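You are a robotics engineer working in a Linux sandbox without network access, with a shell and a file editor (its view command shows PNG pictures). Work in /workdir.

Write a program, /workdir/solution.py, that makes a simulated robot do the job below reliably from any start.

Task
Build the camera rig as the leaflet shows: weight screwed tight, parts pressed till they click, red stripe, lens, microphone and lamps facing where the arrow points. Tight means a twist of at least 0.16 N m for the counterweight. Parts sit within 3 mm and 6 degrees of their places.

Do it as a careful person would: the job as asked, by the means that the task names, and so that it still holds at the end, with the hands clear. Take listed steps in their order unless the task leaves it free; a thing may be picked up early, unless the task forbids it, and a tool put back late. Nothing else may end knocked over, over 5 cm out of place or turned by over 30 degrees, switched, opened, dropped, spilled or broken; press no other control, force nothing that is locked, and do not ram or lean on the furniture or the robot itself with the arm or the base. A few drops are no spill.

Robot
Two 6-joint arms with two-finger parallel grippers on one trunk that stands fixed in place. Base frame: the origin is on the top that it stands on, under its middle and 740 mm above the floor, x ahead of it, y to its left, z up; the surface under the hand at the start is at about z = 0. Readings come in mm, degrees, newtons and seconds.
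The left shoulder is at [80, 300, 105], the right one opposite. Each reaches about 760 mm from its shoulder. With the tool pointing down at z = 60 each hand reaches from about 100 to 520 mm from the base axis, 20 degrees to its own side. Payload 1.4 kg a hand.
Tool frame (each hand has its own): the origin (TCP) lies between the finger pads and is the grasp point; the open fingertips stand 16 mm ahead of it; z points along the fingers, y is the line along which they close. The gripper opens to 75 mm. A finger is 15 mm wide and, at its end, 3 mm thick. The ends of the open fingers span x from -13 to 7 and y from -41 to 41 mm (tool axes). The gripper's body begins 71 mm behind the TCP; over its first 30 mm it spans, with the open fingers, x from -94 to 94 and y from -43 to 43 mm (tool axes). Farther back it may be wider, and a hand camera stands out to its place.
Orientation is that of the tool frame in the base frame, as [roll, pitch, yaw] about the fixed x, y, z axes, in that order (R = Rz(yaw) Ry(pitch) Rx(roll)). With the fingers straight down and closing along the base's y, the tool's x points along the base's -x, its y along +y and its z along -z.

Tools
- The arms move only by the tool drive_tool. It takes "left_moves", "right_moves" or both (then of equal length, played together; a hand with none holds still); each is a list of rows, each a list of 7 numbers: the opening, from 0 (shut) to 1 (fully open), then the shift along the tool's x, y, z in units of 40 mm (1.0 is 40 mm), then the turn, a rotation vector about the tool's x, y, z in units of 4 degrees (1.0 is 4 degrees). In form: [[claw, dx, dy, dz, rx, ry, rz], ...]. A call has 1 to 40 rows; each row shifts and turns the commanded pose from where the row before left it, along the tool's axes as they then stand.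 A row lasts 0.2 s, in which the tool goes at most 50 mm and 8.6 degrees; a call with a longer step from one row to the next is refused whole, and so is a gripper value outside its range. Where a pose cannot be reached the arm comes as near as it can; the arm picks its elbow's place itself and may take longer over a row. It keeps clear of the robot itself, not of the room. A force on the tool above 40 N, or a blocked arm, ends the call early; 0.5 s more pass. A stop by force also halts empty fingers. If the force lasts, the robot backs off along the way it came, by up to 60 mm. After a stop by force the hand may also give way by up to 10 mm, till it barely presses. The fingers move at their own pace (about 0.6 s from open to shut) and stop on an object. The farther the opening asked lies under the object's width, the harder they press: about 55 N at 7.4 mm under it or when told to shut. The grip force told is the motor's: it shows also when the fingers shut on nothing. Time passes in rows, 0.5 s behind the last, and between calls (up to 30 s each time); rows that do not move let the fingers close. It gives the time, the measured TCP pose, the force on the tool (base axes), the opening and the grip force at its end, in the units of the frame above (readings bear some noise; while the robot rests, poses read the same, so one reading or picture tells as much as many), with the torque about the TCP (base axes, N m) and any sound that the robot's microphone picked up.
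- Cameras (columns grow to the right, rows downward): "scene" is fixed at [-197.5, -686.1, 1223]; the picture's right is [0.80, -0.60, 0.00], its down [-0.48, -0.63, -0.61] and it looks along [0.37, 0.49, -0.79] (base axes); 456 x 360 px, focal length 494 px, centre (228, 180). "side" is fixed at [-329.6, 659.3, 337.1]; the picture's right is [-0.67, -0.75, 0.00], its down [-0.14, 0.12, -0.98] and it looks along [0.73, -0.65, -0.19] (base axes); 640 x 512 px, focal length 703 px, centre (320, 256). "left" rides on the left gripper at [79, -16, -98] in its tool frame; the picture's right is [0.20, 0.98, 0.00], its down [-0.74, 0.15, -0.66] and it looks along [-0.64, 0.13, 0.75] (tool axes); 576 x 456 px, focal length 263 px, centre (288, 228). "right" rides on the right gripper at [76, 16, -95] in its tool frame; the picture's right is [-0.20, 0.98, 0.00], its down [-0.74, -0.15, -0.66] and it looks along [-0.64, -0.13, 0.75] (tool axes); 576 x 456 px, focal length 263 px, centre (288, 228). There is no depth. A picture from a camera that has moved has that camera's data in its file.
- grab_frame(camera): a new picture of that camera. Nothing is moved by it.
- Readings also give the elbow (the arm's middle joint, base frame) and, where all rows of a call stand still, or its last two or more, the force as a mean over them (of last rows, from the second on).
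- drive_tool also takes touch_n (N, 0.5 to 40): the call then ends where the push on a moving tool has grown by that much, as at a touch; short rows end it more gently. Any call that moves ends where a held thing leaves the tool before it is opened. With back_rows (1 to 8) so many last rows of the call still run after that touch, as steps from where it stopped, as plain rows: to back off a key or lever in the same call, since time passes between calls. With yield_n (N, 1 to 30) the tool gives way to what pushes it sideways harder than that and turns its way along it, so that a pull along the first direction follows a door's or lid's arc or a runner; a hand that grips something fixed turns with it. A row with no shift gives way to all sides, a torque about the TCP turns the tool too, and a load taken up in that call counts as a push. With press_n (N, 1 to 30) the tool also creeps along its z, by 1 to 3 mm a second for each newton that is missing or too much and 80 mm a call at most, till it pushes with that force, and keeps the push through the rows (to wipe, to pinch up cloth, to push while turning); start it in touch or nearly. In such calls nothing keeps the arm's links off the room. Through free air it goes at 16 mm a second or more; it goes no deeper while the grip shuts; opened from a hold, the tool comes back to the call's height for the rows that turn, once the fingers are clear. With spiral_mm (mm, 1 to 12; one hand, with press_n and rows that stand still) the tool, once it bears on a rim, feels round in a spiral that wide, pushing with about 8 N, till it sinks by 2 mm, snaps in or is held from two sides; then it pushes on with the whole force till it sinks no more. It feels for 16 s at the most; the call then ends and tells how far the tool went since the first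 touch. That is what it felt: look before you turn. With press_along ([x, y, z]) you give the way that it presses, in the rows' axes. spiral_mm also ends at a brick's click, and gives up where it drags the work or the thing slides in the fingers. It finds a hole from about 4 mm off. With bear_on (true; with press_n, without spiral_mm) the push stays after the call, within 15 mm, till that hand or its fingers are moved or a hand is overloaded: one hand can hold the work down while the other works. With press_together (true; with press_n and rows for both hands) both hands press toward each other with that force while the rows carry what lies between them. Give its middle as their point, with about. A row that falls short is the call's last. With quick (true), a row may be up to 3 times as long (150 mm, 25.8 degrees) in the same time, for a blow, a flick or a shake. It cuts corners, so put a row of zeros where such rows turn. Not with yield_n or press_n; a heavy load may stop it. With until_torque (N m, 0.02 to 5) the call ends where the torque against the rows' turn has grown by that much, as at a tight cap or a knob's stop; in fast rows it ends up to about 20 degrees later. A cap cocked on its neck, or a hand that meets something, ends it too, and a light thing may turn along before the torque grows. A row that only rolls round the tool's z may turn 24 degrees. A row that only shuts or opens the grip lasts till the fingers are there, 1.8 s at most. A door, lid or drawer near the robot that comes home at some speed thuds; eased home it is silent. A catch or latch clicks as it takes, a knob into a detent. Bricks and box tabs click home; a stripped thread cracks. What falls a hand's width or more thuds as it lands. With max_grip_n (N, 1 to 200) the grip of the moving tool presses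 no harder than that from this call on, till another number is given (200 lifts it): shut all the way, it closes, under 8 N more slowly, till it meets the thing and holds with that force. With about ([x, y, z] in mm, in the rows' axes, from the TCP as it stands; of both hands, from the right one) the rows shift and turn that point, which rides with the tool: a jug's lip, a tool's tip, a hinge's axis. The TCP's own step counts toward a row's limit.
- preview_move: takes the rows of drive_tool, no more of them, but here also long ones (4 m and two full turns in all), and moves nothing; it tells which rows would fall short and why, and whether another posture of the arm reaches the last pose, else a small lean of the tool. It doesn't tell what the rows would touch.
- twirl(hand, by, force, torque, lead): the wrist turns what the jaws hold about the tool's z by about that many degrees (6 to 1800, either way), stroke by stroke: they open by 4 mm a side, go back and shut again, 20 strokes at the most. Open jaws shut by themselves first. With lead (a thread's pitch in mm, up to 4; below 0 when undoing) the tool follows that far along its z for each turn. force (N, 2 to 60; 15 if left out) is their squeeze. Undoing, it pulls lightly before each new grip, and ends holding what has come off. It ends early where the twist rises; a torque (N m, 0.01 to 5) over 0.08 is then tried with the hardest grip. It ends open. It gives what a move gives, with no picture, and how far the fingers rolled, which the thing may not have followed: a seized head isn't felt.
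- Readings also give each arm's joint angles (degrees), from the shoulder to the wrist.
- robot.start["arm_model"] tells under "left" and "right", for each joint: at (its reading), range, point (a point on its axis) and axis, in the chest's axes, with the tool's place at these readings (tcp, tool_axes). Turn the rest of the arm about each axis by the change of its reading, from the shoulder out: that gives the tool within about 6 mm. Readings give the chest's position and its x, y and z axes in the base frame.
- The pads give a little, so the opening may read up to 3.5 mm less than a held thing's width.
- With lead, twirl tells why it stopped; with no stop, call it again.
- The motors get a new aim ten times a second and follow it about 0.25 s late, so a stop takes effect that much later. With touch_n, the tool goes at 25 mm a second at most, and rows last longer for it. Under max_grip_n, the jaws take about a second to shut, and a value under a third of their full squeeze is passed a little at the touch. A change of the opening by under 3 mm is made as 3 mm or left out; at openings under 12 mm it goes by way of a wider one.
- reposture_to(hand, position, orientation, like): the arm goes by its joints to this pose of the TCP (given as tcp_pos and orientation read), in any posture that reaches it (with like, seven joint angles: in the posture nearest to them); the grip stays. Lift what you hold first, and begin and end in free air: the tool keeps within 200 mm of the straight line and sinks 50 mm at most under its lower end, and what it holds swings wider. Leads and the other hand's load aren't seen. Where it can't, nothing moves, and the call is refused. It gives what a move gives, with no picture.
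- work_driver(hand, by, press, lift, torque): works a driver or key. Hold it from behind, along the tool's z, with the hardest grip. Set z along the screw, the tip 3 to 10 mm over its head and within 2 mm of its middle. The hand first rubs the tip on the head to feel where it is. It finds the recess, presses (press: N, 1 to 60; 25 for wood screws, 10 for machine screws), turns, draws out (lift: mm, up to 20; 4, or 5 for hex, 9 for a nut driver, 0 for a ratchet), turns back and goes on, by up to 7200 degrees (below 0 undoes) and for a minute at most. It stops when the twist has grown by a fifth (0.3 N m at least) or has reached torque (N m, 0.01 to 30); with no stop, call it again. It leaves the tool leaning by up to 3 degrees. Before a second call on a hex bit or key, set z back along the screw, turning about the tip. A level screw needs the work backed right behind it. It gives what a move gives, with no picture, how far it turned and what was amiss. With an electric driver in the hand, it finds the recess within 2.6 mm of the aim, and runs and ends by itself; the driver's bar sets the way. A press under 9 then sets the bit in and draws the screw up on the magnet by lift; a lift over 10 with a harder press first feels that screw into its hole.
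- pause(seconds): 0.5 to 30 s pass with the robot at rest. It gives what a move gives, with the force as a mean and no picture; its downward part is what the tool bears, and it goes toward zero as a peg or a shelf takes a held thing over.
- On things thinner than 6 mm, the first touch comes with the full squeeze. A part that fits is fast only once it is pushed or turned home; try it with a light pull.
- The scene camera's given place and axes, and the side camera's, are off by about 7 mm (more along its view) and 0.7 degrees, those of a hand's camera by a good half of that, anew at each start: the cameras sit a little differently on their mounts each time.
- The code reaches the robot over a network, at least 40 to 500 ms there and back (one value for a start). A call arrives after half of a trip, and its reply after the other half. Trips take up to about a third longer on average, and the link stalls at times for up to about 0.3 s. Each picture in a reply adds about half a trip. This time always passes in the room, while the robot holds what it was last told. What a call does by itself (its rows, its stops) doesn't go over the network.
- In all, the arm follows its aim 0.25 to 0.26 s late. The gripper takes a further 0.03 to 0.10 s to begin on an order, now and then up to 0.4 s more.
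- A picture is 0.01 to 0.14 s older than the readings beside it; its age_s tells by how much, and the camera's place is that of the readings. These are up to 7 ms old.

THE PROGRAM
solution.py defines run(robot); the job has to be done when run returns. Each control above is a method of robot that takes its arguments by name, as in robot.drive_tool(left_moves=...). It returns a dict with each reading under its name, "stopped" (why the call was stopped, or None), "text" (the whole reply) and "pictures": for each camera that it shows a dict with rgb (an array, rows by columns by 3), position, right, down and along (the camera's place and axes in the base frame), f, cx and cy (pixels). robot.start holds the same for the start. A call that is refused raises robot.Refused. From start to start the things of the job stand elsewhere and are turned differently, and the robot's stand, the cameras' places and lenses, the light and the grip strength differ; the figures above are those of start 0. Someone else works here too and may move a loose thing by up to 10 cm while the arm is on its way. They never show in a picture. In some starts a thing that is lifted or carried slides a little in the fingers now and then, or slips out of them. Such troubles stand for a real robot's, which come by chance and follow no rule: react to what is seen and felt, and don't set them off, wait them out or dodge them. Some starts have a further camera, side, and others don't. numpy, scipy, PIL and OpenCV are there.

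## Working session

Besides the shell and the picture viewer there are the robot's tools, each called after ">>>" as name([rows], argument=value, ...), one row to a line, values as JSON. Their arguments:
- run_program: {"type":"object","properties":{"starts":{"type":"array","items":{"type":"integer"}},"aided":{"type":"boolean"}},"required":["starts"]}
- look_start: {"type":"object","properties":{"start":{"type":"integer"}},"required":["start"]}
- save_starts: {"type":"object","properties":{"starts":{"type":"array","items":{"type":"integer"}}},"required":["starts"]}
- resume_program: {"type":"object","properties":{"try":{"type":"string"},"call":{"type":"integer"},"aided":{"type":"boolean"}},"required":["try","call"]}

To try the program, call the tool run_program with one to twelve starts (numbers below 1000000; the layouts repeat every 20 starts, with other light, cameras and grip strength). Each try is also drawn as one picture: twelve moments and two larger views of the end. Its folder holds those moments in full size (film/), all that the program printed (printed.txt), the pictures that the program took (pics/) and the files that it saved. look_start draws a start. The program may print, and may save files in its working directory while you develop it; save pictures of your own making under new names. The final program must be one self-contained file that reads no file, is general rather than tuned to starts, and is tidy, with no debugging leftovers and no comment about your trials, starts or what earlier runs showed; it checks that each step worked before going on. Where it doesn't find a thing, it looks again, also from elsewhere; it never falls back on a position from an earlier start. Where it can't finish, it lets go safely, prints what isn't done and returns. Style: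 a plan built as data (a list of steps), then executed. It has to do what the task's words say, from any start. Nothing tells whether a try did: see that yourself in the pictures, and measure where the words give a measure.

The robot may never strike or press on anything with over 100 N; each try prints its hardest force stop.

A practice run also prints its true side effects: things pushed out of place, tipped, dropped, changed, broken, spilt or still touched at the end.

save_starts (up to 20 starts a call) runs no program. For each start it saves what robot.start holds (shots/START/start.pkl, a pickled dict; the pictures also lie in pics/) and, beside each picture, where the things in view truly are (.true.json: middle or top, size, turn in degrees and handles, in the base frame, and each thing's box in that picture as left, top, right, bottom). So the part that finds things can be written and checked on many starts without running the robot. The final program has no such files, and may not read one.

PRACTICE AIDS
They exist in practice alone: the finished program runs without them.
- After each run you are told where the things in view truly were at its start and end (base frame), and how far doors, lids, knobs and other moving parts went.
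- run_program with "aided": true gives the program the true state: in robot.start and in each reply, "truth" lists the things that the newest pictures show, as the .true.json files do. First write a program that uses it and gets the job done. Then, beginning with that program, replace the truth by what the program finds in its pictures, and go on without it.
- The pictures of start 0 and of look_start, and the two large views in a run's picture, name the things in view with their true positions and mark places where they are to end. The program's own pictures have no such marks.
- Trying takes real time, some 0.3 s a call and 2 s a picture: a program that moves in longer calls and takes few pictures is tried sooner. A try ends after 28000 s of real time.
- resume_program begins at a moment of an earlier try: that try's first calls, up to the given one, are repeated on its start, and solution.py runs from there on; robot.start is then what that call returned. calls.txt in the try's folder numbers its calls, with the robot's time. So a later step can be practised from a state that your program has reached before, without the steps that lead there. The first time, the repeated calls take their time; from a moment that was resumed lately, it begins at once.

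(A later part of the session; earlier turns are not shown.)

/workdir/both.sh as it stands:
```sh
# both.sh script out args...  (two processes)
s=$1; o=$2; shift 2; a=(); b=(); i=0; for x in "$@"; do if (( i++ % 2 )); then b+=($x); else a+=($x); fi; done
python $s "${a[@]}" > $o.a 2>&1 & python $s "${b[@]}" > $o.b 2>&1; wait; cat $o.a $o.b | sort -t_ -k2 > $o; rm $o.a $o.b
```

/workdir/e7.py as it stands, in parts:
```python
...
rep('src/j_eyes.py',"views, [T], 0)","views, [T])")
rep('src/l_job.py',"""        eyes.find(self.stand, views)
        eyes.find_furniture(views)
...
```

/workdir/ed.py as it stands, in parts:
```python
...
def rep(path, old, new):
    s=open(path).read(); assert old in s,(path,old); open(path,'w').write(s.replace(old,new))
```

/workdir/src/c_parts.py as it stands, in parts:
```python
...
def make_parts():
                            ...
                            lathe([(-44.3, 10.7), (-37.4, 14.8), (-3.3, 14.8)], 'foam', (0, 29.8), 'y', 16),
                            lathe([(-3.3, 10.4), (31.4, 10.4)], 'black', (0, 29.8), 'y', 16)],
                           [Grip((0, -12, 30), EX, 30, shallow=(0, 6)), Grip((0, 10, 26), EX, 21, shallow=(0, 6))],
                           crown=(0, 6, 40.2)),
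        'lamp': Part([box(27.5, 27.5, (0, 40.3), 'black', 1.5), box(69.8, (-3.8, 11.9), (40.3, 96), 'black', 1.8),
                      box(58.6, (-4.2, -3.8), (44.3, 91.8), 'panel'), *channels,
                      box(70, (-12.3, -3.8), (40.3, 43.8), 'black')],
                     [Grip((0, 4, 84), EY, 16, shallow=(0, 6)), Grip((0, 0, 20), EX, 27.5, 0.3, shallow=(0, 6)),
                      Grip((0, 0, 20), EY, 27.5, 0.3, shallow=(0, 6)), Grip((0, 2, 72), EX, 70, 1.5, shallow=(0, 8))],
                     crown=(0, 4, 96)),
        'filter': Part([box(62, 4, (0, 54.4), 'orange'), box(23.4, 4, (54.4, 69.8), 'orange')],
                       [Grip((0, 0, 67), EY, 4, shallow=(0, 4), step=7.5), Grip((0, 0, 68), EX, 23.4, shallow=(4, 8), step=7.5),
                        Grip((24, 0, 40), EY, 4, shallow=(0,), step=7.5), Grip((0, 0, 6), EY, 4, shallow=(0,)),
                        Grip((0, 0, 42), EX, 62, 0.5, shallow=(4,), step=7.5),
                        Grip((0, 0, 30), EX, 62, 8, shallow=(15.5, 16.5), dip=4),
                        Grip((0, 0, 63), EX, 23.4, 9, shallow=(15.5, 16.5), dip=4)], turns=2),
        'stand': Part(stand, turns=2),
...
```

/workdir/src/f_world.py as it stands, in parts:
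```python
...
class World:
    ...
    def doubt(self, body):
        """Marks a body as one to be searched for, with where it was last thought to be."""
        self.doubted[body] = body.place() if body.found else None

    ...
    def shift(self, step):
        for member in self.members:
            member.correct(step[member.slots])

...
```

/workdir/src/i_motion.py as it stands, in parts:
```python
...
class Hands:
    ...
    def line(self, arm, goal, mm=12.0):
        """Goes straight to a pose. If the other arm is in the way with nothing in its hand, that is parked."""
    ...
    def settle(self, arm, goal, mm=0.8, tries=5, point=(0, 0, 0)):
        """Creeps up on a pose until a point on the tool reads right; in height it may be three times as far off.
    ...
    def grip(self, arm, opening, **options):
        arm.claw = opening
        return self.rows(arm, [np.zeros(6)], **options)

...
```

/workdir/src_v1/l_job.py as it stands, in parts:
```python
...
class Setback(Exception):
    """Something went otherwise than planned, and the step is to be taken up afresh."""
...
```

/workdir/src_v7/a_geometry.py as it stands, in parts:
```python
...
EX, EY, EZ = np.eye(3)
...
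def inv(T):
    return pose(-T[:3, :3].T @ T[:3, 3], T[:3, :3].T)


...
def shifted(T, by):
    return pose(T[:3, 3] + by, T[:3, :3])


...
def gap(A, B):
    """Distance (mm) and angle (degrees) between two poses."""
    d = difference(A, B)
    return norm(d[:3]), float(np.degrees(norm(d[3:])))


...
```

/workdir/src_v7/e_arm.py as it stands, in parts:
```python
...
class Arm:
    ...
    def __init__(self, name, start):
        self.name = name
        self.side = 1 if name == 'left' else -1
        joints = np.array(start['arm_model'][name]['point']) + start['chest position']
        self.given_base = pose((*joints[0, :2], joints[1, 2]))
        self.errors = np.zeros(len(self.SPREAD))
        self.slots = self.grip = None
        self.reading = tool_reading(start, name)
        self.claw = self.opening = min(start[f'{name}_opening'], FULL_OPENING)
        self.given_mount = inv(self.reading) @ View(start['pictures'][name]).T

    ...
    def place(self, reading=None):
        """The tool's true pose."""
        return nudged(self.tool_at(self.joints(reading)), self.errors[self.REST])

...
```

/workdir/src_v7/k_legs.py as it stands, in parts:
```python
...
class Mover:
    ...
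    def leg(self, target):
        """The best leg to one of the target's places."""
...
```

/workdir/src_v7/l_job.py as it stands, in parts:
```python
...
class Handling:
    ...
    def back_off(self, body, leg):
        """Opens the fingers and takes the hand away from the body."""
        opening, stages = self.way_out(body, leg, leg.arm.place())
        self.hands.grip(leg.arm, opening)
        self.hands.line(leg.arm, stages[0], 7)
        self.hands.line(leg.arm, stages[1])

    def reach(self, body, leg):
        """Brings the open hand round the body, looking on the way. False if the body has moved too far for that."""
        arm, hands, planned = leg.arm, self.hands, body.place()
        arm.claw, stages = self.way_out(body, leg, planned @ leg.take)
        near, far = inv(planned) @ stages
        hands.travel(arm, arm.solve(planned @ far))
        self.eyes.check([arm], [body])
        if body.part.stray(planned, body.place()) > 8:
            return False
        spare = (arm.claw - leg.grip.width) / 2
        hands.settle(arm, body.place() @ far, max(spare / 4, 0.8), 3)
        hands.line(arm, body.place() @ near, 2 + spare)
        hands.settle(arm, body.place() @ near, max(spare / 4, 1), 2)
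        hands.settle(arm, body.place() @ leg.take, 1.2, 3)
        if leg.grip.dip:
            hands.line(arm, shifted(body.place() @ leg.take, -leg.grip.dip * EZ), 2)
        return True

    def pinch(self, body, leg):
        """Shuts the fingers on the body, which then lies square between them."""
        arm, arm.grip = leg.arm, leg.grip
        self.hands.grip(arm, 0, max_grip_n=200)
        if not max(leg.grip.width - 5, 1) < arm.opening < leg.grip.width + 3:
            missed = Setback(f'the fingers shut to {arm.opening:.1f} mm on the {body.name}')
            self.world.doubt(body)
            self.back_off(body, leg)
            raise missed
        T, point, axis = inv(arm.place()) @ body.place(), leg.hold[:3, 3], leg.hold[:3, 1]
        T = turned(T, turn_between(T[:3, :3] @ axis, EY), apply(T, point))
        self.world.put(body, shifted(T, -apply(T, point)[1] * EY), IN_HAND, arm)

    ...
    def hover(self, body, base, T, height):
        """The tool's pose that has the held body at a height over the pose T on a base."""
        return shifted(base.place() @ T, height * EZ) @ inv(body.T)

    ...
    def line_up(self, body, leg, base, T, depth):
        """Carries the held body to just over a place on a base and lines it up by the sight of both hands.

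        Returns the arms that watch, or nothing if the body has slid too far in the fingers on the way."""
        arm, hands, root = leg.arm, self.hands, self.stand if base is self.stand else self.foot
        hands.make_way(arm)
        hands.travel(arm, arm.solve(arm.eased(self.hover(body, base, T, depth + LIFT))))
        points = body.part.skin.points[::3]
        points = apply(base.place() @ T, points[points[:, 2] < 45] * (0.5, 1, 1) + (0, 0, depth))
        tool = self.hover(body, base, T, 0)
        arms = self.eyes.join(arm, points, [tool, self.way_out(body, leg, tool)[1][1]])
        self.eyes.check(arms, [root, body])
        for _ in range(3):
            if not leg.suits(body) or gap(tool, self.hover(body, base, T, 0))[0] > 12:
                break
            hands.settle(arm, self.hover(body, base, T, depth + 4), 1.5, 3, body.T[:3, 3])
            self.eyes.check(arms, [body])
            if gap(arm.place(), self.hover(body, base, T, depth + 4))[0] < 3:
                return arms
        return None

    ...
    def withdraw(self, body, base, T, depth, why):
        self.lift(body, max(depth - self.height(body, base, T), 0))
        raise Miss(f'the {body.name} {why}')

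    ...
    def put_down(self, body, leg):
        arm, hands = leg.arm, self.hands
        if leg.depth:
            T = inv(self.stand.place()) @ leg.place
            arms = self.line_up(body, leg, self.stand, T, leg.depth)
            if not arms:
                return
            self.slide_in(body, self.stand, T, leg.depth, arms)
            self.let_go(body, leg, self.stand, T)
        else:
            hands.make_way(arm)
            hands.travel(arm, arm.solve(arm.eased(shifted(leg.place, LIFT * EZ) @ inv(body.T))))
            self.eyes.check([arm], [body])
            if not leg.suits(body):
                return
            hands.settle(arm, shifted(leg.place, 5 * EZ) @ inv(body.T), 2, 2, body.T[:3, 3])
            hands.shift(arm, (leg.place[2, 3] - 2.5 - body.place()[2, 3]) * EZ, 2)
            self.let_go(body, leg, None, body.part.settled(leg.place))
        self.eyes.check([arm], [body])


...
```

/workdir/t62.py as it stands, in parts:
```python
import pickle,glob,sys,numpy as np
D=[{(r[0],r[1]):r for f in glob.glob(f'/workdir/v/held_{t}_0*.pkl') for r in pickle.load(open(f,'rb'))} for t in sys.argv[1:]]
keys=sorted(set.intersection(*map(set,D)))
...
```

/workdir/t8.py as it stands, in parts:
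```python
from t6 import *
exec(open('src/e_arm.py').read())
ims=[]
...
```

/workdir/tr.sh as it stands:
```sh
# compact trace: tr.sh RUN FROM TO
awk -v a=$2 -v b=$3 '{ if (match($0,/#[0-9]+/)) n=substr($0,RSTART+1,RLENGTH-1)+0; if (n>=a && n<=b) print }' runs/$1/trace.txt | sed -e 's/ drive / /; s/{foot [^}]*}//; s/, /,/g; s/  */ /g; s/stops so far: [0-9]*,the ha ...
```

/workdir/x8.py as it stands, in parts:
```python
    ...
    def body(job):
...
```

```bash
cd /workdir; cat > /tmp/e.py <<'EOF'
import sys; sys.path.insert(0,'/workdir')
from ed import *
rep('src/e_arm.py', "        self.slots = self.grip = None\n", "        self.slots, self.grip, self.bearing = None, None, 0.0\n")
rep('src/l_job.py', '''        hands.settle(arm, body.place() @ leg.take, 1.2, 3)
        if leg.grip.dip:
            hands.line(arm, shifted(body.place() @ leg.take, -leg.grip.dip * EZ), 2)
        return True
''', '''        tool = body.place() @ leg.take
        if not hands.settle(arm, tool, 1.2, 3) and gap(arm.place(), tool)[0] > 6:
            self.give_up(body, leg, f'the hand met something by the {body.name}')
        if leg.grip.dip:
            hands.line(arm, shifted(tool, -leg.grip.dip * EZ), 2)
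        return True

    def give_up(self, body, leg, why):
        self.world.doubt(body)
        self.back_off(body, leg)
        raise Setback(why)
''')
rep('src/l_job.py', '''            missed = Setback(f'the fingers shut to {arm.opening:.1f} mm on the {body.name}')
            self.world.doubt(body)
            self.back_off(body, leg)
            raise missed
''', '''            self.give_up(body, leg, f'the fingers shut to {arm.opening:.1f} mm on the {body.name}')
''')
rep('src/l_job.py', '''            hands.settle(arm, self.hover(body, base, T, depth + 4), 1.5, 3, body.T[:3, 3])
''', '''            if not hands.settle(arm, self.hover(body, base, T, depth + 4), 1.5, 3, body.T[:3, 3]):
                self.withdraw(body, base, T, depth, 'met something over its seat')
''')
rep('src/l_job.py', '''            hands.settle(arm, shifted(leg.place, 5 * EZ) @ inv(body.T), 2, 2, body.T[:3, 3])
            hands.shift(arm, (leg.place[2, 3] - 2.5 - body.place()[2, 3]) * EZ, 2)
''', '''            if hands.settle(arm, shifted(leg.place, 5 * EZ) @ inv(body.T), 2, 2, body.T[:3, 3]):
                hands.shift(arm, (leg.place[2, 3] - 2.5 - body.place()[2, 3]) * EZ, 2)
''')
EOF
python /tmp/e.py; . ./sets.sh; L20=$(echo $ALL | cut -d' ' -f1-20); time bash both.sh t52.py o1.txt $L20; cat o1.txt; for r in $L20; do echo -n "$r: "; grep -h "LEG take lamp" v/plan_$r.txt | head -1 | cut -c1-200; done
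```

```text
Setback: there is no clear way for the left arm.
016_start100 247 clock 642 cpu 33  t  t t tP tpt t tpt t tpt 
016_start101 239 clock 642 cpu 29  t  t t tP tpt t tpt t tH 
016_start102 237 clock 628 cpu 25  t  t t tP tpt t t t tpt 
016_start103 275 clock 708 cpu 79  t  t t tP tpt tpt tptpt t tpt 
016_start104 295 clock 797 cpu 62  t  t tptptpt tP tpt t tpt tH HH tH 
017_start105 212 clock 566 cpu 30  t  t t tP t t t t tH 
016_start106 238 clock 632 cpu 43  t  t t tP t t tptpt t tH 
017_start107 227 clock 600 cpu 33  t  t t tP t t tpt t tH 
016_start108 228 clock 616 cpu 26  t  t t tP tpt t tpt t t 
016_start109 238 clock 644 cpu 48  t  t t tP t t tptpt t tH 
017_start110 238 clock 636 cpu 37  t  t t tP tpt t tpt t tH 
017_start111 235 clock 621 cpu 33  t  t t tP tpt t t t tpt 
017_start112 250 clock 678 cpu 56  t  t t tP tpt t tpt t tpt 
017_start113 237 clock 632 cpu 34  t  t t tP tpt t tpt t tH 
017_start114 257 clock 706 cpu 45  t  t tpt tP t t tpt tHH tH 
017_start115 248 clock 664 cpu 30  t  t t tP tpt t tpt t tpt 
017_start116 220 clock 602 cpu 16  t  t t tP tpt t t t t 
017_start117 251 clock 659 cpu 29  t  t t tptP t tpt tpt t tH 
017_start118 232 clock 619 cpu 38  t  t t tP t tpt tpt t t 
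017_start119 225 clock 603 cpu 26  t  t t tP t t tpt t tH 
016_start100:  LEG take lamp right grip 3 tilt 45 cost 3.4 last #125
016_start101:  LEG take lamp right grip 0 tilt 45 cost 2.6 last #124
016_start102:  LEG take lamp right grip 3 tilt 30 cost 3.4 last #127
016_start103:  LEG take lamp right grip 0 tilt 45 cost 6.6  #126
016_start104:  LEG take lamp right grip 0 tilt 15 cost 1.2  #68
017_start105:  LEG take lamp right grip 3 tilt 45 cost 3.4 last #114
016_start106:  LEG take lamp right grip 0 tilt 45 cost 2.6 last #115
017_start107:  LEG take lamp right grip 3 tilt 30 cost 3.6 last #115
016_start108:  LEG take lamp right grip 0 tilt 45 cost 2.5 last #126
016_start109:  LEG take lamp right grip 0 tilt 30 cost 2.7 last #116
017_start110:  LEG take lamp right grip 3 tilt 45 cost 3.5 last #126
017_start111:  LEG take lamp right grip 3 tilt 30 cost 3.5 last #124
017_start112:  LEG take lamp right grip 3 tilt 30 cost 4.2 last #125
017_start113:  LEG take lamp right grip 3 tilt 30 cost 3.8 last #126
017_start114:  LEG take lamp right grip 0 tilt 15 cost 1.3  #68
017_start115:  LEG take lamp right grip 3 tilt 30 cost 3.3 last #126
017_start116:  LEG take lamp right grip 3 tilt 45 cost 3.6 last #127
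017_start117:  LEG take lamp right grip 0 tilt 15 cost 5.4  #128
017_start118:  LEG take lamp right grip 0 tilt 0 cost 6.1  #114
017_start119:  LEG take lamp right grip 3 tilt 30 cost 3.5 last #115
real	6m26.989s
user	10m46.395s
sys	0m16.350s
```

```bash
cd /workdir; cp o1.txt o1_prev.txt; sed -i 's/Grip((0, 2, 72), EX, 70, 1.5, shallow=(0, 8))/Grip((0, 2, 72), EX, 70, 4, shallow=(0, 8))/' src/c_parts.py; grep -n "EX, 70" src/c_parts.py; . ./sets.sh; L20=$(echo $ALL | cut -d' ' -f1-20); time bash both.sh t52.py o1.txt $L20; cat o1.txt; for r in $L20; do echo -n "$r: "; grep -h "LEG take lamp" v/plan_$r.txt | awk '{printf "%s g%s t%s c%s | ", $4,$6,$8,$10}'; echo; done
```

```text
138:                      Grip((0, 0, 20), EY, 27.5, 0.3, shallow=(0, 6)), Grip((0, 2, 72), EX, 70, 4, shallow=(0, 8))],
Setback: there is no clear way for the left arm.
016_start100 247 clock 642 cpu 20  t  t t tP tpt t tpt t tpt 
016_start101 239 clock 647 cpu 21  t  t t tP tpt t tpt t tH 
016_start102 249 clock 650 cpu 13  t  t t tP tpt t tpt t tpt 
016_start103 275 clock 708 cpu 41  t  t t tP tpt tpt tptpt t tpt 
016_start104 295 clock 797 cpu 32  t  t tptptpt tP tpt t tpt tH HH tH 
017_start105 212 clock 570 cpu 18  t  t t tP t t t t tH 
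016_start106 238 clock 632 cpu 20  t  t t tP t t tptpt t tH 
017_start107 229 clock 596 cpu 14  t  t t tP t t tpt t tH 
016_start108 230 clock 622 cpu 13  t  t t tP tpt t tpt t t 
016_start109 238 clock 644 cpu 24  t  t t tP t t tptpt t tH 
017_start110 238 clock 636 cpu 19  t  t t tP tpt t tpt t tH 
017_start111 246 clock 642 cpu 17  t  t t tP tpt t tpt t tpt 
017_start112 261 clock 700 cpu 35  t  t t tP tpt tpt tpt t tpt 
017_start113 250 clock 653 cpu 18  t  t t tP tpt tpt tpt t tH 
017_start114 257 clock 706 cpu 23  t  t tpt tP t t tpt tHH tH 
017_start115 248 clock 664 cpu 15  t  t t tP tpt t tpt t tpt 
017_start116 220 clock 602 cpu 12  t  t t tP tpt t t t t 
017_start117 251 clock 659 cpu 17  t  t t tptP t tpt tpt t tH 
017_start118 232 clock 616 cpu 24  t  t t tP t tpt tpt t t 
017_start119 225 clock 603 cpu 16  t  t t tP t t tpt t tH 
016_start100: right g3 t45 c5.9 | right g0 t15 c6.3 | left g0 t45 c2.9 | 
016_start101: right g0 t45 c2.6 | right g0 t45 c9.2 | left g2 t45 c4.0 | 
016_start102: right g3 t30 c5.9 | right g0 t0 c6.5 | left g0 t45 c3.0 | 
016_start103: right g0 t45 c9.1 | right g3 t30 c6.0 | right g3 t75 c15.4 | right g0 t15 c6.1 | left g0 t45 c2.6 | 
016_start104: right g0 t15 c1.2 | right g0 t45 c2.9 | right g0 t0 c6.0 | left g0 t45 c3.1 | 
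017_start105: right g0 t45 c4.9 | right g3 t60 c7.0 | 
016_start106: right g0 t45 c2.6 | right g1 t105 c15.8 | left g3 t45 c15.0 | left g3 t30 c6.1 | 
017_start107: right g0 t30 c5.4 | right g0 t0 c7.3 | left g0 t45 c4.5 | 
016_start108: right g0 t45 c2.5 | right g0 t15 c9.6 | left g3 t30 c6.1 | 
016_start109: right g0 t30 c2.7 | right g1 t105 c15.5 | left g3 t45 c12.6 | left g0 t45 c3.6 | 
017_start110: right g3 t45 c6.0 | right g0 t45 c7.8 | left g0 t45 c3.0 | 
017_start111: right g3 t30 c6.0 | right g0 t0 c6.6 | left g0 t45 c2.9 | 
017_start112: right g0 t30 c6.4 | right g2 t45 c3.7 | right g1 t135 c18.8 | left g3 t60 c7.6 | 
017_start113: right g0 t15 c5.7 | right g0 t45 c3.1 | right g0 t15 c8.6 | left g0 t45 c3.7 | 
017_start114: right g0 t15 c1.3 | right g0 t45 c3.0 | right g0 t15 c6.2 | left g0 t45 c3.2 | 
017_start115: right g3 t30 c5.8 | right g0 t15 c6.4 | left g0 t45 c3.0 | 
017_start116: right g3 t45 c6.1 | right g0 t30 c5.5 | 
017_start117: right g0 t15 c5.4 | right g0 t45 c2.7 | right g0 t15 c7.1 | left g0 t45 c4.1 | 
017_start118: right g0 t30 c8.4 | right g3 t30 c6.0 | right g2 t135 c8.9 | left g0 t45 c2.5 | 
017_start119: right g3 t30 c6.0 | right g0 t15 c6.6 | left g0 t45 c3.2 | 
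real	3m56.324s
user	7m15.258s
sys	0m10.047s
```

```bash
cd /workdir; sed -i 's/Grip((0, 2, 72), EX, 70, 4, shallow=(0, 8))/Grip((0, 2, 72), EX, 70, 7, shallow=(0, 8))/' src/c_parts.py; . ./sets.sh; L20=$(echo $ALL | cut -d' ' -f1-20); time bash both.sh t52.py o1.txt $L20; cat o1.txt; for r in $L20; do echo -n "$r: "; grep -h "LEG take lamp" v/plan_$r.txt | awk '{printf "%s g%s t%s c%s | ", $4,$6,$8,$10}'; echo; done
```

```text
Setback: there is no clear way for the left arm.
016_start100 258 clock 668 cpu 19  t  t t tP tpt tpt tpt t tpt 
016_start101 239 clock 647 cpu 19  t  t t tP tpt t tpt t tH 
016_start102 264 clock 687 cpu 24  t  t t tP tpt tpt tpt t tpt 
016_start103 290 clock 750 cpu 87  t  t t tP tpt tptpt tptpt t tpt 
016_start104 295 clock 797 cpu 61  t  t tptptpt tP tpt t tpt tH HH tH 
017_start105 230 clock 624 cpu 34  t  t t tP t t tpt t tH 
016_start106 250 clock 662 cpu 39  t  t t tP t t tptptpt t tH 
017_start107 229 clock 596 cpu 25  t  t t tP t t tpt t tH 
016_start108 230 clock 622 cpu 29  t  t t tP tpt t tpt t t 
016_start109 238 clock 644 cpu 43  t  t t tP t t tptpt t tH 
017_start110 250 clock 665 cpu 42  t  t t tP tpt tpt tpt t tH 
017_start111 258 clock 674 cpu 29  t  t t tP tpt tpt tpt t tpt 
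017_start112 261 clock 700 cpu 58  t  t t tP tpt tpt tpt t tpt 
017_start113 250 clock 653 cpu 30  t  t t tP tpt tpt tpt t tH 
017_start114 257 clock 706 cpu 40  t  t tpt tP t t tpt tHH tH 
017_start115 261 clock 697 cpu 30  t  t t tP tpt tpt tpt t tpt 
017_start116 220 clock 602 cpu 17  t  t t tP tpt t t t t 
017_start117 251 clock 659 cpu 25  t  t t tptP t tpt tpt t tH 
017_start118 241 clock 630 cpu 26  t  t t tP t tptpt tpt t t 
017_start119 238 clock 635 cpu 23  t  t t tP t tpt tpt t tH 
016_start100: right g0 t15 c6.8 | right g2 t45 c3.8 | right g0 t15 c6.3 | left g0 t45 c2.9 | 
016_start101: right g0 t45 c2.6 | right g0 t45 c9.2 | left g2 t45 c4.0 | 
016_start102: right g0 t0 c6.6 | right g2 t45 c3.5 | right g0 t0 c6.5 | left g0 t45 c3.0 | 
016_start103: right g0 t45 c12.1 | right g0 t15 c8.6 | right g2 t45 c3.8 | right g3 t75 c18.4 | right g0 t15 c6.1 | left g0 t45 c2.6 | 
016_start104: right g0 t15 c1.2 | right g0 t45 c2.9 | right g0 t0 c6.0 | left g0 t45 c3.1 | 
017_start105: right g0 t45 c4.9 | right g0 t45 c9.4 | left g2 t45 c3.1 | 
016_start106: right g0 t45 c2.6 | right g1 t105 c18.8 | left g3 t45 c21.0 | left g0 t15 c6.7 | left g2 t45 c4.3 | 
017_start107: right g0 t30 c5.4 | right g0 t0 c7.3 | left g0 t45 c4.5 | 
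016_start108: right g0 t45 c2.5 | right g0 t15 c12.6 | left g3 t30 c9.1 | 
016_start109: right g0 t30 c2.7 | right g1 t105 c18.5 | left g3 t45 c15.6 | left g0 t45 c3.6 | 
017_start110: right g0 t0 c5.6 | right g0 t45 c2.8 | right g0 t45 c7.8 | left g0 t45 c3.0 | 
017_start111: right g0 t0 c6.7 | right g2 t45 c3.8 | right g0 t0 c6.6 | left g0 t45 c2.9 | 
017_start112: right g0 t30 c6.4 | right g2 t45 c3.7 | right g1 t135 c21.8 | left g3 t60 c10.6 | 
017_start113: right g0 t15 c5.7 | right g0 t45 c3.1 | right g0 t15 c8.6 | left g0 t45 c3.7 | 
017_start114: right g0 t15 c1.3 | right g0 t45 c3.0 | right g0 t15 c6.2 | left g0 t45 c3.2 | 
017_start115: right g0 t0 c6.6 | right g2 t45 c3.8 | right g0 t15 c6.4 | left g0 t45 c3.0 | 
017_start116: right g3 t45 c9.1 | right g0 t30 c5.5 | 
017_start117: right g0 t15 c5.4 | right g0 t45 c2.7 | right g0 t15 c7.1 | left g0 t45 c4.1 | 
017_start118: right g2 t120 c9.6 | right g0 t30 c11.4 | right g3 t30 c9.0 | right g0 t45 c7.0 | left g0 t45 c2.3 | 
017_start119: right g0 t0 c5.9 | right g0 t45 c3.2 | right g0 t15 c6.6 | left g0 t45 c3.2 | 
real	6m9.123s
user	11m36.723s
sys	0m13.592s
```

```bash
cd /workdir; grep -h "LEG take lamp" runs/01[6-9]_*/trace.txt runs/02*/trace.txt | awk '{print $6, ($11=="last")?"last":"-"}' | sort | uniq -c; grep -H "LEG take lamp" runs/01[6-9]_*/trace.txt runs/02*/trace.txt | grep "grip 2" | cut -c1-150
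```

```text
     26 0 -
     24 0 last
      6 1 -
      1 1 last
      3 2 -
      7 2 last
      6 3 -
     49 3 last
runs/019_start130/trace.txt: LEG take lamp left grip 2 tilt 45 cost 3.2 last #597
runs/019_start130/trace.txt: LEG take lamp left grip 2 tilt 45 cost 3.2 last #625
runs/019_start130/trace.txt: LEG take lamp left grip 2 tilt 45 cost 3.2 last #658
runs/019_start130/trace.txt: LEG take lamp left grip 2 tilt 45 cost 3.2 last #685
runs/019_start130/trace.txt: LEG take lamp left grip 2 tilt 45 cost 3.2 last #712
runs/019_start130/trace.txt: LEG take lamp left grip 2 tilt 45 cost 3.2 last #745
runs/019_start130/trace.txt: LEG take lamp left grip 2 tilt 45 cost 3.2 last #780
runs/019_start138/trace.txt: LEG take lamp right grip 2 tilt 135 cost 9.0  #329
runs/021_start158/trace.txt: LEG take lamp right grip 2 tilt 135 cost 9.2  #418
runs/021_start158/trace.txt: LEG take lamp left grip 2 tilt 45 cost 6.3  #434
```

```bash
cd /workdir; grep -n "camera" runs/021_start158/trace.txt | grep -v "^.*snap" | head -20 | cut -c1-200; grep -n "press_on_top" runs/021_start158/trace.txt
```

```text
246:STEP press camera #196
247: LEG take camera left grip 0 tilt 45 cost 2.2 last #196
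252:     CHECK camera moved [-0.1, -0.2, -0.0, -0.0, -0.0, -0.0] est [217.8, 60.2, 46.8, -0.1, -0.0, -13.9] true [220.0, 67.0, 47.0] y -14.0 t 0
259:     CHECK camera moved [-0.4, 0.1, -0.2, 0.0, 0.1, 0.3] est [212.1, 63.9, 65.5, 0.9, 2.0, -14.2] true [215.0, 71.0, 66.0] y -14.0 t 2
260: LEG line_up camera left grip 0 tilt 45 cost 2.2 last #204
268:     CHECK camera moved [0.4, -0.1, 0.1, 0.0, 0.0, -0.0] est [286.8, -171.6, 216.6, 1.5, 1.3, -89.8] true [290.0, -163.0, 215.0] y -90.0 t 2
274:     CHECK camera moved [0.2, -0.1, 0.0, -0.1, 0.1, -0.1] est [286.7, -177.4, 189.8, 0.8, 0.7, -90.3] true [290.0, -168.0, 188.0] y -90.0 t 1
282:     CHECK camera moved [0.1, 0.0, 0.1, 0.1, -0.0, -0.0] est [286.1, -176.8, 183.0, 1.0, -0.3, -90.3] true [290.0, -167.0, 182.0] y -90.0 t 1
291: LEG press_on_top camera #220
321:SETBACK #247 Setback('the camera did not click')
322:RECOVER #247 ['camera']
368:STEP press camera #290
369: LEG take camera left grip 0 tilt 45 cost 1.5 last #290
373:     CHECK camera moved [-0.3, -0.3, -0.1, -0.4, 0.2, 0.1] est [287.6, -176.6, 182.2, -0.3, -0.1, -89.6] true [291.0, -167.0, 181.0] y -89.0 t 0
380:     CHECK camera moved [0.6, 0.4, 0.4, 0.4, -1.0, 0.1] est [284.0, -170.8, 198.5, -1.1, 1.3, -89.5] true [287.0, -162.0, 197.0] y -90.0 t 2
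381: LEG line_up camera left grip 0 tilt 45 cost 1.5 last #297
389:     CHECK camera moved [-0.4, 0.1, -0.2, 0.1, 0.4, 0.1] est [289.0, -175.9, 212.4, 0.6, 0.7, -89.2] true [293.0, -166.0, 211.0] y -89.0 t 1
395:     CHECK camera moved [-0.2, 0.0, -0.0, -0.1, 0.0, 0.1] est [287.1, -176.0, 191.0, 0.2, 0.8, -89.8] true [291.0, -167.0, 190.0] y -90.0 t 1
406:     CHECK camera moved [-0.1, -0.1, 0.1, -0.1, -0.1, -0.1] est [287.2, -176.8, 182.2, 0.2, -0.8, -89.4] true [291.0, -168.0, 181.0] y -90.0 t 0
412:     CHECK camera moved [0.0, 0.1, -0.0, 0.0, 0.0, 0.1] est [287.4, -176.8, 182.3, 0.2, -0.8, -89.3] true [291.0, -168.0, 181.0] y -90.0 t 0
291: LEG press_on_top camera #220
421: LEG press_on_top camera #319
```

```bash
cd /workdir; grep -n "SETBACK\|^STEP" runs/019_start130/trace.txt | cut -c1-150; bash tr.sh 019_start130 597 626 200
```

```text
1:STEP find parts #0
26:STEP mount counterweight #40
41:SETBACK #48 Setback('the weight slipped out of the fingers')
84:STEP mount counterweight #87
85:SETBACK #87 Setback('no way was found to bring the counterweight')
131:STEP mount counterweight #129
132:SETBACK #129 Setback('no way was found to bring the counterweight')
178:STEP mount counterweight #171
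179:SETBACK #171 Setback('no way was found to bring the counterweight')
225:STEP mount counterweight #213
264:SETBACK #235 Miss('the weight did not go over its stud')
265:STEP mount counterweight #235
293:SETBACK #251 Miss('the weight did not go over its stud')
345:STEP mount counterweight #293
385:STEP tighten counterweight #314
468:STEP press column #391
518:STEP press cross rail #422
570:STEP press camera #455
643:STEP press microphone #503
719:STEP press first lamp #550
768:STEP press second lamp #580
800:SETBACK #600 Setback('the left arm was stopped on its way')
829:STEP press second lamp #625
835:SETBACK #629 Setback('the left arm did not get where it was sent')
868:STEP press second lamp #658
872:SETBACK #660 Setback('the left arm was stopped on its way')
901:STEP press second lamp #685
905:SETBACK #687 Setback('the left arm was stopped on its way')
934:STEP press second lamp #712
938:SETBACK #714 Setback('the left arm was stopped on its way')
973:STEP press second lamp #745
977:SETBACK #747 Setback('the left arm was stopped on its way')
1014:STEP press second lamp #780
1018:SETBACK #782 Setback('the left arm was stopped on its way')
 #597 look r foot:73/0.71 boar:108/0.99 rail:204/0.99 came:42/0.95 lamp:76/0.96 weig:35/0.62
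 #597 look r foot:73/0.71 boar:109/0.99 rail:204/0.99 came:42/1.00 lamp:76/0.96 weig:35/0.62
 CHECK lamp moved [0.7,0.3,0.0,-0.0,-0.0,0.1] est [247.5,227.5,58.0,-0.0,-0.0,26.3] true [248.0,228.0,58.0] y 26.0 t 0
 LEG take lamp left grip 2 tilt 45 cost 3.2 last #597
 #598 r 39 [219.6,-500.9,232.6] F [0.6,-1.6,3.7] o 38.4 {lamp 305 -99 191 y-89 t1} 
 #599 l 40 [195.0,205.1,89.6] F [0.4,1.4,-1.0] o 41.0 stops so far: 1 | STOP 39: the arm was blocked (arm near the robot's body) {lamp 248 228 58 y26 t0} 
 #600 l 1 [195.0,205.0,89.6] F [1.2,1.48,-0.6] o 41.0 stops so far: 1 {lamp 248 228 58 y26 t0} 
SETBACK #600 Setback('the left arm was stopped on its way')
RECOVER #600 []
 #601 l 7 [195.9,204.9,159.4] F [1.2,-0.1,-2.4] o 41.0 stops so far: 1 {lamp 248 228 58 y26 t0} 
 #602 l 24 [331.8,320.5,224.5] F [-1.8,-0.9,-1.7] o 0.0 stops so far: 1 {lamp 248 228 58 y26 t0} 
 #603 look l foot:41/0.99 boar:173/1.00 weig:15/0.78
 #604 l 25 [282.0,79.4,272.6] F [0.1,-1.1,3.1] o 0.0 stops so far: 1 {lamp 305 -99 191 y-89 t1} 
 #605 look l foot:127/1.00 boar:185/1.00 stan:25/0.96 filt:27/0.93 rail:40/0.95 came:32/1.00 lamp:68/1.00 lamp:145/0.98 micr:99/0.90 weig:44/0.71
 #606 l 14 [365.0,286.6,247.7] F [-2.8,-1.4,-2.9] o 0.0 stops so far: 1 {lamp 248 228 58 y26 t0} 
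 #607 look l foot:116/0.95 boar:150/1.00 stan:12/0.99 colu:13/0.35 rail:40/0.96 came:70/1.00 lamp:64/1.00 micr:48/0.98 weig:41/0.71
 #608 l 12 [231.7,490.7,214.5] F [1.0,-0.9,-0.9] o 0.0 stops so far: 1 {lamp 248 228 58 y26 t0} 
 #609 look l foot:70/1.00 boar:145/1.00 stan:18/0.87 filt:19/0.96 colu:42/0.79 rail:81/0.93 came:32/0.99 lamp:72/1.00 weig:25/0.48
 #610 l 21 [363.8,349.5,230.0] F [3.6,0.4,2.3] o 0.0 stops so far: 1 {lamp 248 228 58 y26 t0} 
 #611 look l boar:155/1.00
 #612 l 10 [227.8,499.2,235.0] F [3.4,1.3,3.7] o 0.0 stops so far: 1 {lamp 248 228 58 y26 t0} 
 #613 r 10 [296.2,-330.2,222.9] F [-0.7,-0.2,-1.7] o 0.0 stops so far: 1 {lamp 305 -99 191 y-89 t1} 
 #614 look r boar:163/1.00 stan:43/0.58 filt:56/0.95
 #615 r 25 [439.7,-8.2,296.3] F [-3.8,-3.3,-4.7] o 0.0 stops so far: 1 {lamp 305 -99 191 y-89 t1} 
 #616 look r foot:94/1.00 boar:130/1.00 colu:46/0.28 rail:75/0.97 came:97/0.94 lamp:61/1.00 micr:66/0.68 weig:68/0.53
 #617 r 9 [271.7,-93.9,264.6] F [0.0,-0.9,-2.6] o 0.0 stops so far: 1 {lamp 305 -99 191 y-89 t1} 
 #618 look r foot:108/1.00 boar:166/1.00 stan:77/0.96 filt:13/0.90 came:77/0.97 lamp:63/1.00 lamp:13/1.00 micr:121/0.83 weig:51/0.54
 #619 r 38 [362.1,-320.1,250.8] F [1.7,-1.6,1.5] o 0.0 stops so far: 1 {lamp 305 -99 191 y-89 t1} 
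 #620 look r foot:58/1.00 boar:160/1.00 stan:64/1.00 filt:38/0.83 filt:39/0.93 colu:16/0.44 rail:16/1.00 came:60/0.92 lamp:41/0.93 lamp:37/1.00 micr:39/0.76 weig:36/0.67
 #621 r 12 [202.3,-522.3,218.8] F [3.5,-1.7,2.6] o 0.0 stops so far: 1 {lamp 305 -99 191 y-89 t1} 
 #622 look r foot:14/1.00 boar:176/0.84 stan:105/0.73 filt:43/0.78 filt:39/0.86 weig:26/0.73
 #623 r 18 [404.6,-359.9,227.7] F [-4.6,0.8,-3.9] o 0.0 stops so far: 1 {lamp 305 -99 191 y-89 t1} 
 #624 look r boar:117/1.00
 #625 r 11 [224.6,-499.7,227.7] F [0.6,0.0,-0.9] o 0.0 stops so far: 1 {lamp 305 -99 191 y-89 t1} 
WORLD foot[318,15,27,0,0,-90] boar[353,15,5,0,0,90] stan[299,-276,18,0,0,-90] filt[274,-276,49,0,0,-90] filt[324,-276,49,0,0,-90] leaf[607,261,133,0,0,-90] laun[651,-127,36,0,0,-89] towe[434,578,31,0,
CHECKPOINT #625
STEP press second lamp #625
 LEG take lamp left grip 2 tilt 45 cost 3.2 last #625
 #626 l 40 [190.3,98.2,136.7] F [-0.1,-0.7,0.9] o 41.0 stops so far: 1 {lamp 248 228 58 y26 t0} 
```

```bash
cd /workdir; bash tr.sh 021_start158 214 248 220; echo; bash tr.sh 021_start158 319 340 220
```

```text
 #214 look l foot:41/1.00 boar:148/1.00 stan:11/1.00 rail:17/0.77 lamp:57/1.00 weig:33/0.98
 #215 look r foot:214/0.98 boar:150/0.24 colu:66/0.52 rail:180/0.99 weig:20/0.39
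 #215 look l foot:41/1.00 boar:148/1.00 stan:11/1.00 rail:17/0.86 came:99/0.93 lamp:57/1.00 weig:33/1.00 | dcame [-0.0,0.0,-0.0,0.0,-0.0,-0.0]
 #215 look r foot:214/0.98 boar:150/0.26 colu:66/0.51 rail:179/0.99 came:96/0.95 weig:20/0.39 | dcame [0.1,0.0,0.0,0.0,-0.0,-0.0]
 CHECK camera moved [0.1,0.0,0.1,0.1,-0.0,-0.0] est [286.1,-176.8,183.0,1.0,-0.3,-90.3] true [290.0,-167.0,182.0] y -90.0 t 1
 #216 l 1 [307.0,-141.7,205.9] F [-0.54,1.26,-1.33] o 63.6 {came 291 -168 181 y-89 t0} 
 #217 l 3 [307.8,-129.2,220.5] F [4.3,-5.1,2.1] o 63.6 {came 291 -168 181 y-89 t0} 
 #218 l 4 [305.3,-98.7,240.4] F [-4.2,3.7,-3.9] o 63.6 {came 291 -168 181 y-89 t0} 
 #219 look l foot:42/1.00 boar:128/1.00 rail:11/1.00 came:139/0.92 lamp:54/1.00 weig:35/0.96
 #220 look r foot:213/0.97 boar:149/0.25 colu:66/0.54 rail:186/0.99 came:157/0.89 weig:20/0.42
 #220 look l foot:43/1.00 boar:128/1.00 stan:10/0.89 rail:11/1.00 came:139/0.97 lamp:54/1.00 weig:35/0.96
 #220 look r foot:213/0.97 boar:149/0.25 colu:66/0.53 rail:189/0.99 came:153/0.89 weig:20/0.42
 CHECK foot moved [0.1,0.4,-0.0,-0.0,0.0,-0.0] est [321.1,-176.7,27.2,-0.1,0.0,-90.3] true [325.0,-167.0,28.0] y -90.0 t 0
 LEG press_on_top camera #220
 #221 l 28 [237.3,506.5,241.2] F [3.4,1.6,3.7] o 63.6 {came 291 -168 181 y-89 t0} 
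 #222 r 37 [302.6,-159.4,276.0] F [1.4,1.2,3.1] o 0.0 {came 291 -168 181 y-89 t0} 
 #223 look r foot:100/1.00 boar:151/0.99 came:192/0.99 weig:44/0.56
 #223 look r foot:100/1.00 boar:151/0.99 came:192/0.99 weig:46/0.55
 CHECK foot moved [0.2,-0.1,-0.0,-0.0,-0.0,-0.0] est [321.0,-176.9,27.2,-0.1,0.0,-90.3] true [325.0,-167.0,28.0] y -90.0 t 0
 #224 r 6 [301.6,-160.0,253.6] F [0.8,1.0,2.6] o 0.0 {came 291 -168 181 y-89 t0} 
 #225 r 2 [300.7,-159.9,250.9] F [1.1,1.5,1.9] o 0.0 {came 291 -168 181 y-89 t0} 
 #226 r 2 [302.0,-159.6,249.4] F [-0.1,0.7,3.6] o 0.0 {came 291 -168 181 y-89 t0} 
 #227 r 2 [302.8,-159.9,248.7] F [-2.9,0.5,7.1] o 0.0 {came 291 -167 182 y-89 t0} 
 #228 r 2 [302.7,-159.7,248.2] F [-3.2,0.1,8.0] o 0.0 {came 292 -167 182 y-89 t0} 
 #229 r 2 [302.1,-158.5,247.9] F [-2.6,-2.5,4.3] o 0.0 {came 292 -167 181 y-89 t0} 
 #230 r 2 [302.3,-158.9,247.5] F [-4.2,-0.9,5.8] o 0.0 {came 291 -167 181 y-89 t0} 
 #231 r 2 [302.1,-159.1,247.1] F [-2.9,-0.1,9.9] o 0.0 {came 291 -167 181 y-89 t0} 
 #232 r 2 [302.3,-158.3,246.0] F [-1.6,-0.4,10.2] o 0.0 {came 291 -167 181 y-89 t0} 
 #233 r 2 [302.5,-158.0,244.4] F [-4.2,-0.7,8.6] o 0.0 {came 291 -167 181 y-89 t0} 
 #234 r 2 [302.7,-157.8,243.9] F [-1.7,-0.8,13.3] o 0.0 {came 292 -167 182 y-89 t1} 
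 #235 r 2 [302.2,-157.7,243.1] F [-4.6,-1.6,11.4] o 0.0 {came 292 -167 182 y-89 t1} 
 #236 r 2 [302.6,-157.9,242.6] F [-5.0,-1.0,13.7] o 0.0 {came 292 -167 182 y-89 t2} 
 #237 r 2 [303.3,-157.8,242.0] F [-7.4,-1.6,14.4] o 0.0 {came 293 -167 182 y-89 t2} 
 #238 r 2 [303.5,-157.3,241.7] F [-4.2,-2.9,15.7] o 0.0 {came 293 -167 182 y-89 t3} 
 #239 r 2 [303.2,-157.5,240.7] F [-2.1,-1.7,16.9] o 0.0 {came 293 -167 182 y-89 t3} 
 #240 r 2 [302.7,-156.8,239.1] F [-3.3,-2.6,20.7] o 0.0 {came 293 -167 182 y-89 t4} 
 #241 r 2 [303.7,-157.3,238.7] F [-5.6,-3.5,19.7] o 0.0 {came 294 -167 183 y-89 t4} 
 #242 r 2 [303.7,-156.7,238.6] F [-4.5,-2.6,24.2] o 0.0 {came 294 -167 183 y-89 t5} 
 #243 r 2 [304.2,-156.8,238.3] F [-5.8,-2.8,23.6] o 0.0 {came 294 -167 183 y-89 t5} 
 #244 r 2 [304.4,-157.0,237.9] F [-8.5,-4.8,22.8] o 0.0 {came 294 -167 183 y-89 t5} 
 #245 r 2 [303.4,-155.5,237.8] F [-4.3,-4.7,28.5] o 0.0 {came 294 -167 183 y-89 t5} 
 #246 r 4 [306.6,-158.7,248.9] F [-2.2,0.4,4.2] o 0.0 {came 292 -167 181 y-89 t0} 
 #247 r 3 [298.9,-160.3,267.4] F [-0.7,-1.7,-4.0] o 0.0 {came 291 -167 181 y-89 t0} 
SETBACK #247 Setback('the camera did not click')
RECOVER #247 ['camera']
 #248 r 34 [238.7,-517.4,239.6] F [1.6,-1.9,3.1] o 0.0 {came 291 -167 181 y-89 t0} 

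 #319 look r foot:11/1.00 boar:98/1.00 colu:39/0.87 rail:249/0.96 came:111/0.94 micr:83/0.94 weig:12/1.00
 #319 look l foot:44/1.00 boar:131/1.00 stan:10/0.77 rail:9/1.00 came:161/0.95 lamp:53/1.00 weig:38/0.90
 #319 look r foot:11/1.00 boar:98/1.00 colu:39/0.87 rail:250/0.96 came:110/0.94 micr:83/0.94 weig:12/1.00
 CHECK foot moved [-0.2,0.5,0.0,-0.0,-0.0,0.1] est [321.4,-176.7,27.1,-0.1,0.0,-90.3] true [325.0,-167.0,28.0] y -90.0 t 0
 LEG press_on_top camera #319
 #320 l 28 [238.1,505.9,239.8] F [1.1,2.4,2.2] o 63.6 {came 291 -167 181 y-90 t0} 
 #321 r 14 [303.4,-158.1,275.2] F [-0.6,-0.9,-3.0] o 0.0 {came 291 -167 181 y-90 t0} 
 #322 look r foot:97/1.00 boar:149/0.99 came:193/0.94 weig:38/0.61
 #322 look r foot:97/1.00 boar:149/0.99 came:193/0.96 weig:38/0.61
 CHECK foot moved [0.1,-0.1,-0.0,-0.0,-0.0,-0.1] est [321.3,-176.8,27.1,-0.1,0.0,-90.3] true [325.0,-167.0,28.0] y -90.0 t 0
 #323 r 6 [301.9,-160.8,254.3] F [0.9,1.7,2.4] o 0.0 {came 291 -167 181 y-90 t0} 
 #324 r 1 [301.6,-159.8,253.7] F [0.5,-1.4,-2.0] o 0.0 {came 291 -167 181 y-90 t0} 
 #325 r 2 [301.7,-160.0,251.0] F [0.8,0.9,2.7] o 0.0 {came 291 -167 181 y-90 t0} 
 #326 r 2 [302.3,-159.9,249.3] F [-1.4,-0.3,3.2] o 0.0 {came 291 -167 181 y-90 t0} 
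 #327 r 2 [302.8,-159.0,249.1] F [-2.5,-2.4,1.6] o 0.0 {came 292 -167 182 y-90 t0} 
 #328 r 2 [303.1,-159.4,248.6] F [-3.1,-1.3,4.4] o 0.0 {came 292 -167 182 y-90 t0} 
 #329 r 2 [302.5,-158.3,248.2] F [-1.6,-2.0,5.3] o 0.0 {came 292 -167 181 y-89 t0} 
 #330 r 2 [302.9,-159.0,247.8] F [-2.2,-2.6,6.2] o 0.0 {came 292 -167 181 y-89 t0} 
 #331 r 2 [301.7,-158.0,247.5] F [-1.6,-0.8,9.6] o 0.0 {came 292 -167 181 y-89 t0} 
 #332 r 2 [302.3,-158.3,246.2] F [-2.4,-1.6,7.9] o 0.0 {came 292 -167 181 y-89 t0} 
 #333 r 2 [302.1,-158.0,245.3] F [0.0,-0.8,11.5] o 0.0 {came 292 -167 181 y-89 t0} 
 #334 r 2 [302.5,-157.8,244.2] F [-1.9,-2.5,9.5] o 0.0 {came 292 -167 181 y-89 t0} 
 #335 r 2 [302.4,-157.9,243.7] F [-3.1,-2.0,14.7] o 0.0 {came 292 -167 181 y-89 t0} 
 #336 r 2 [303.2,-158.2,242.7] F [-4.1,-1.8,12.7] o 0.0 {came 292 -167 182 y-89 t1} 
 #337 r 2 [303.0,-157.6,242.3] F [-3.5,-2.3,17.2] o 0.0 {came 293 -167 182 y-89 t2} 
 #338 r 2 [303.3,-158.0,241.5] F [-4.7,-0.7,17.6] o 0.0 {came 293 -167 182 y-90 t2} 
 #339 r 2 [303.0,-158.0,240.4] F [-3.5,-1.5,19.5] o 0.0 {came 293 -167 182 y-90 t2} 
 #340 r 2 [302.4,-158.1,238.6] F [-7.1,-4.6,17.8] o 0.0 heard: snap {came 293 -167 181 y-90 t2} 
```

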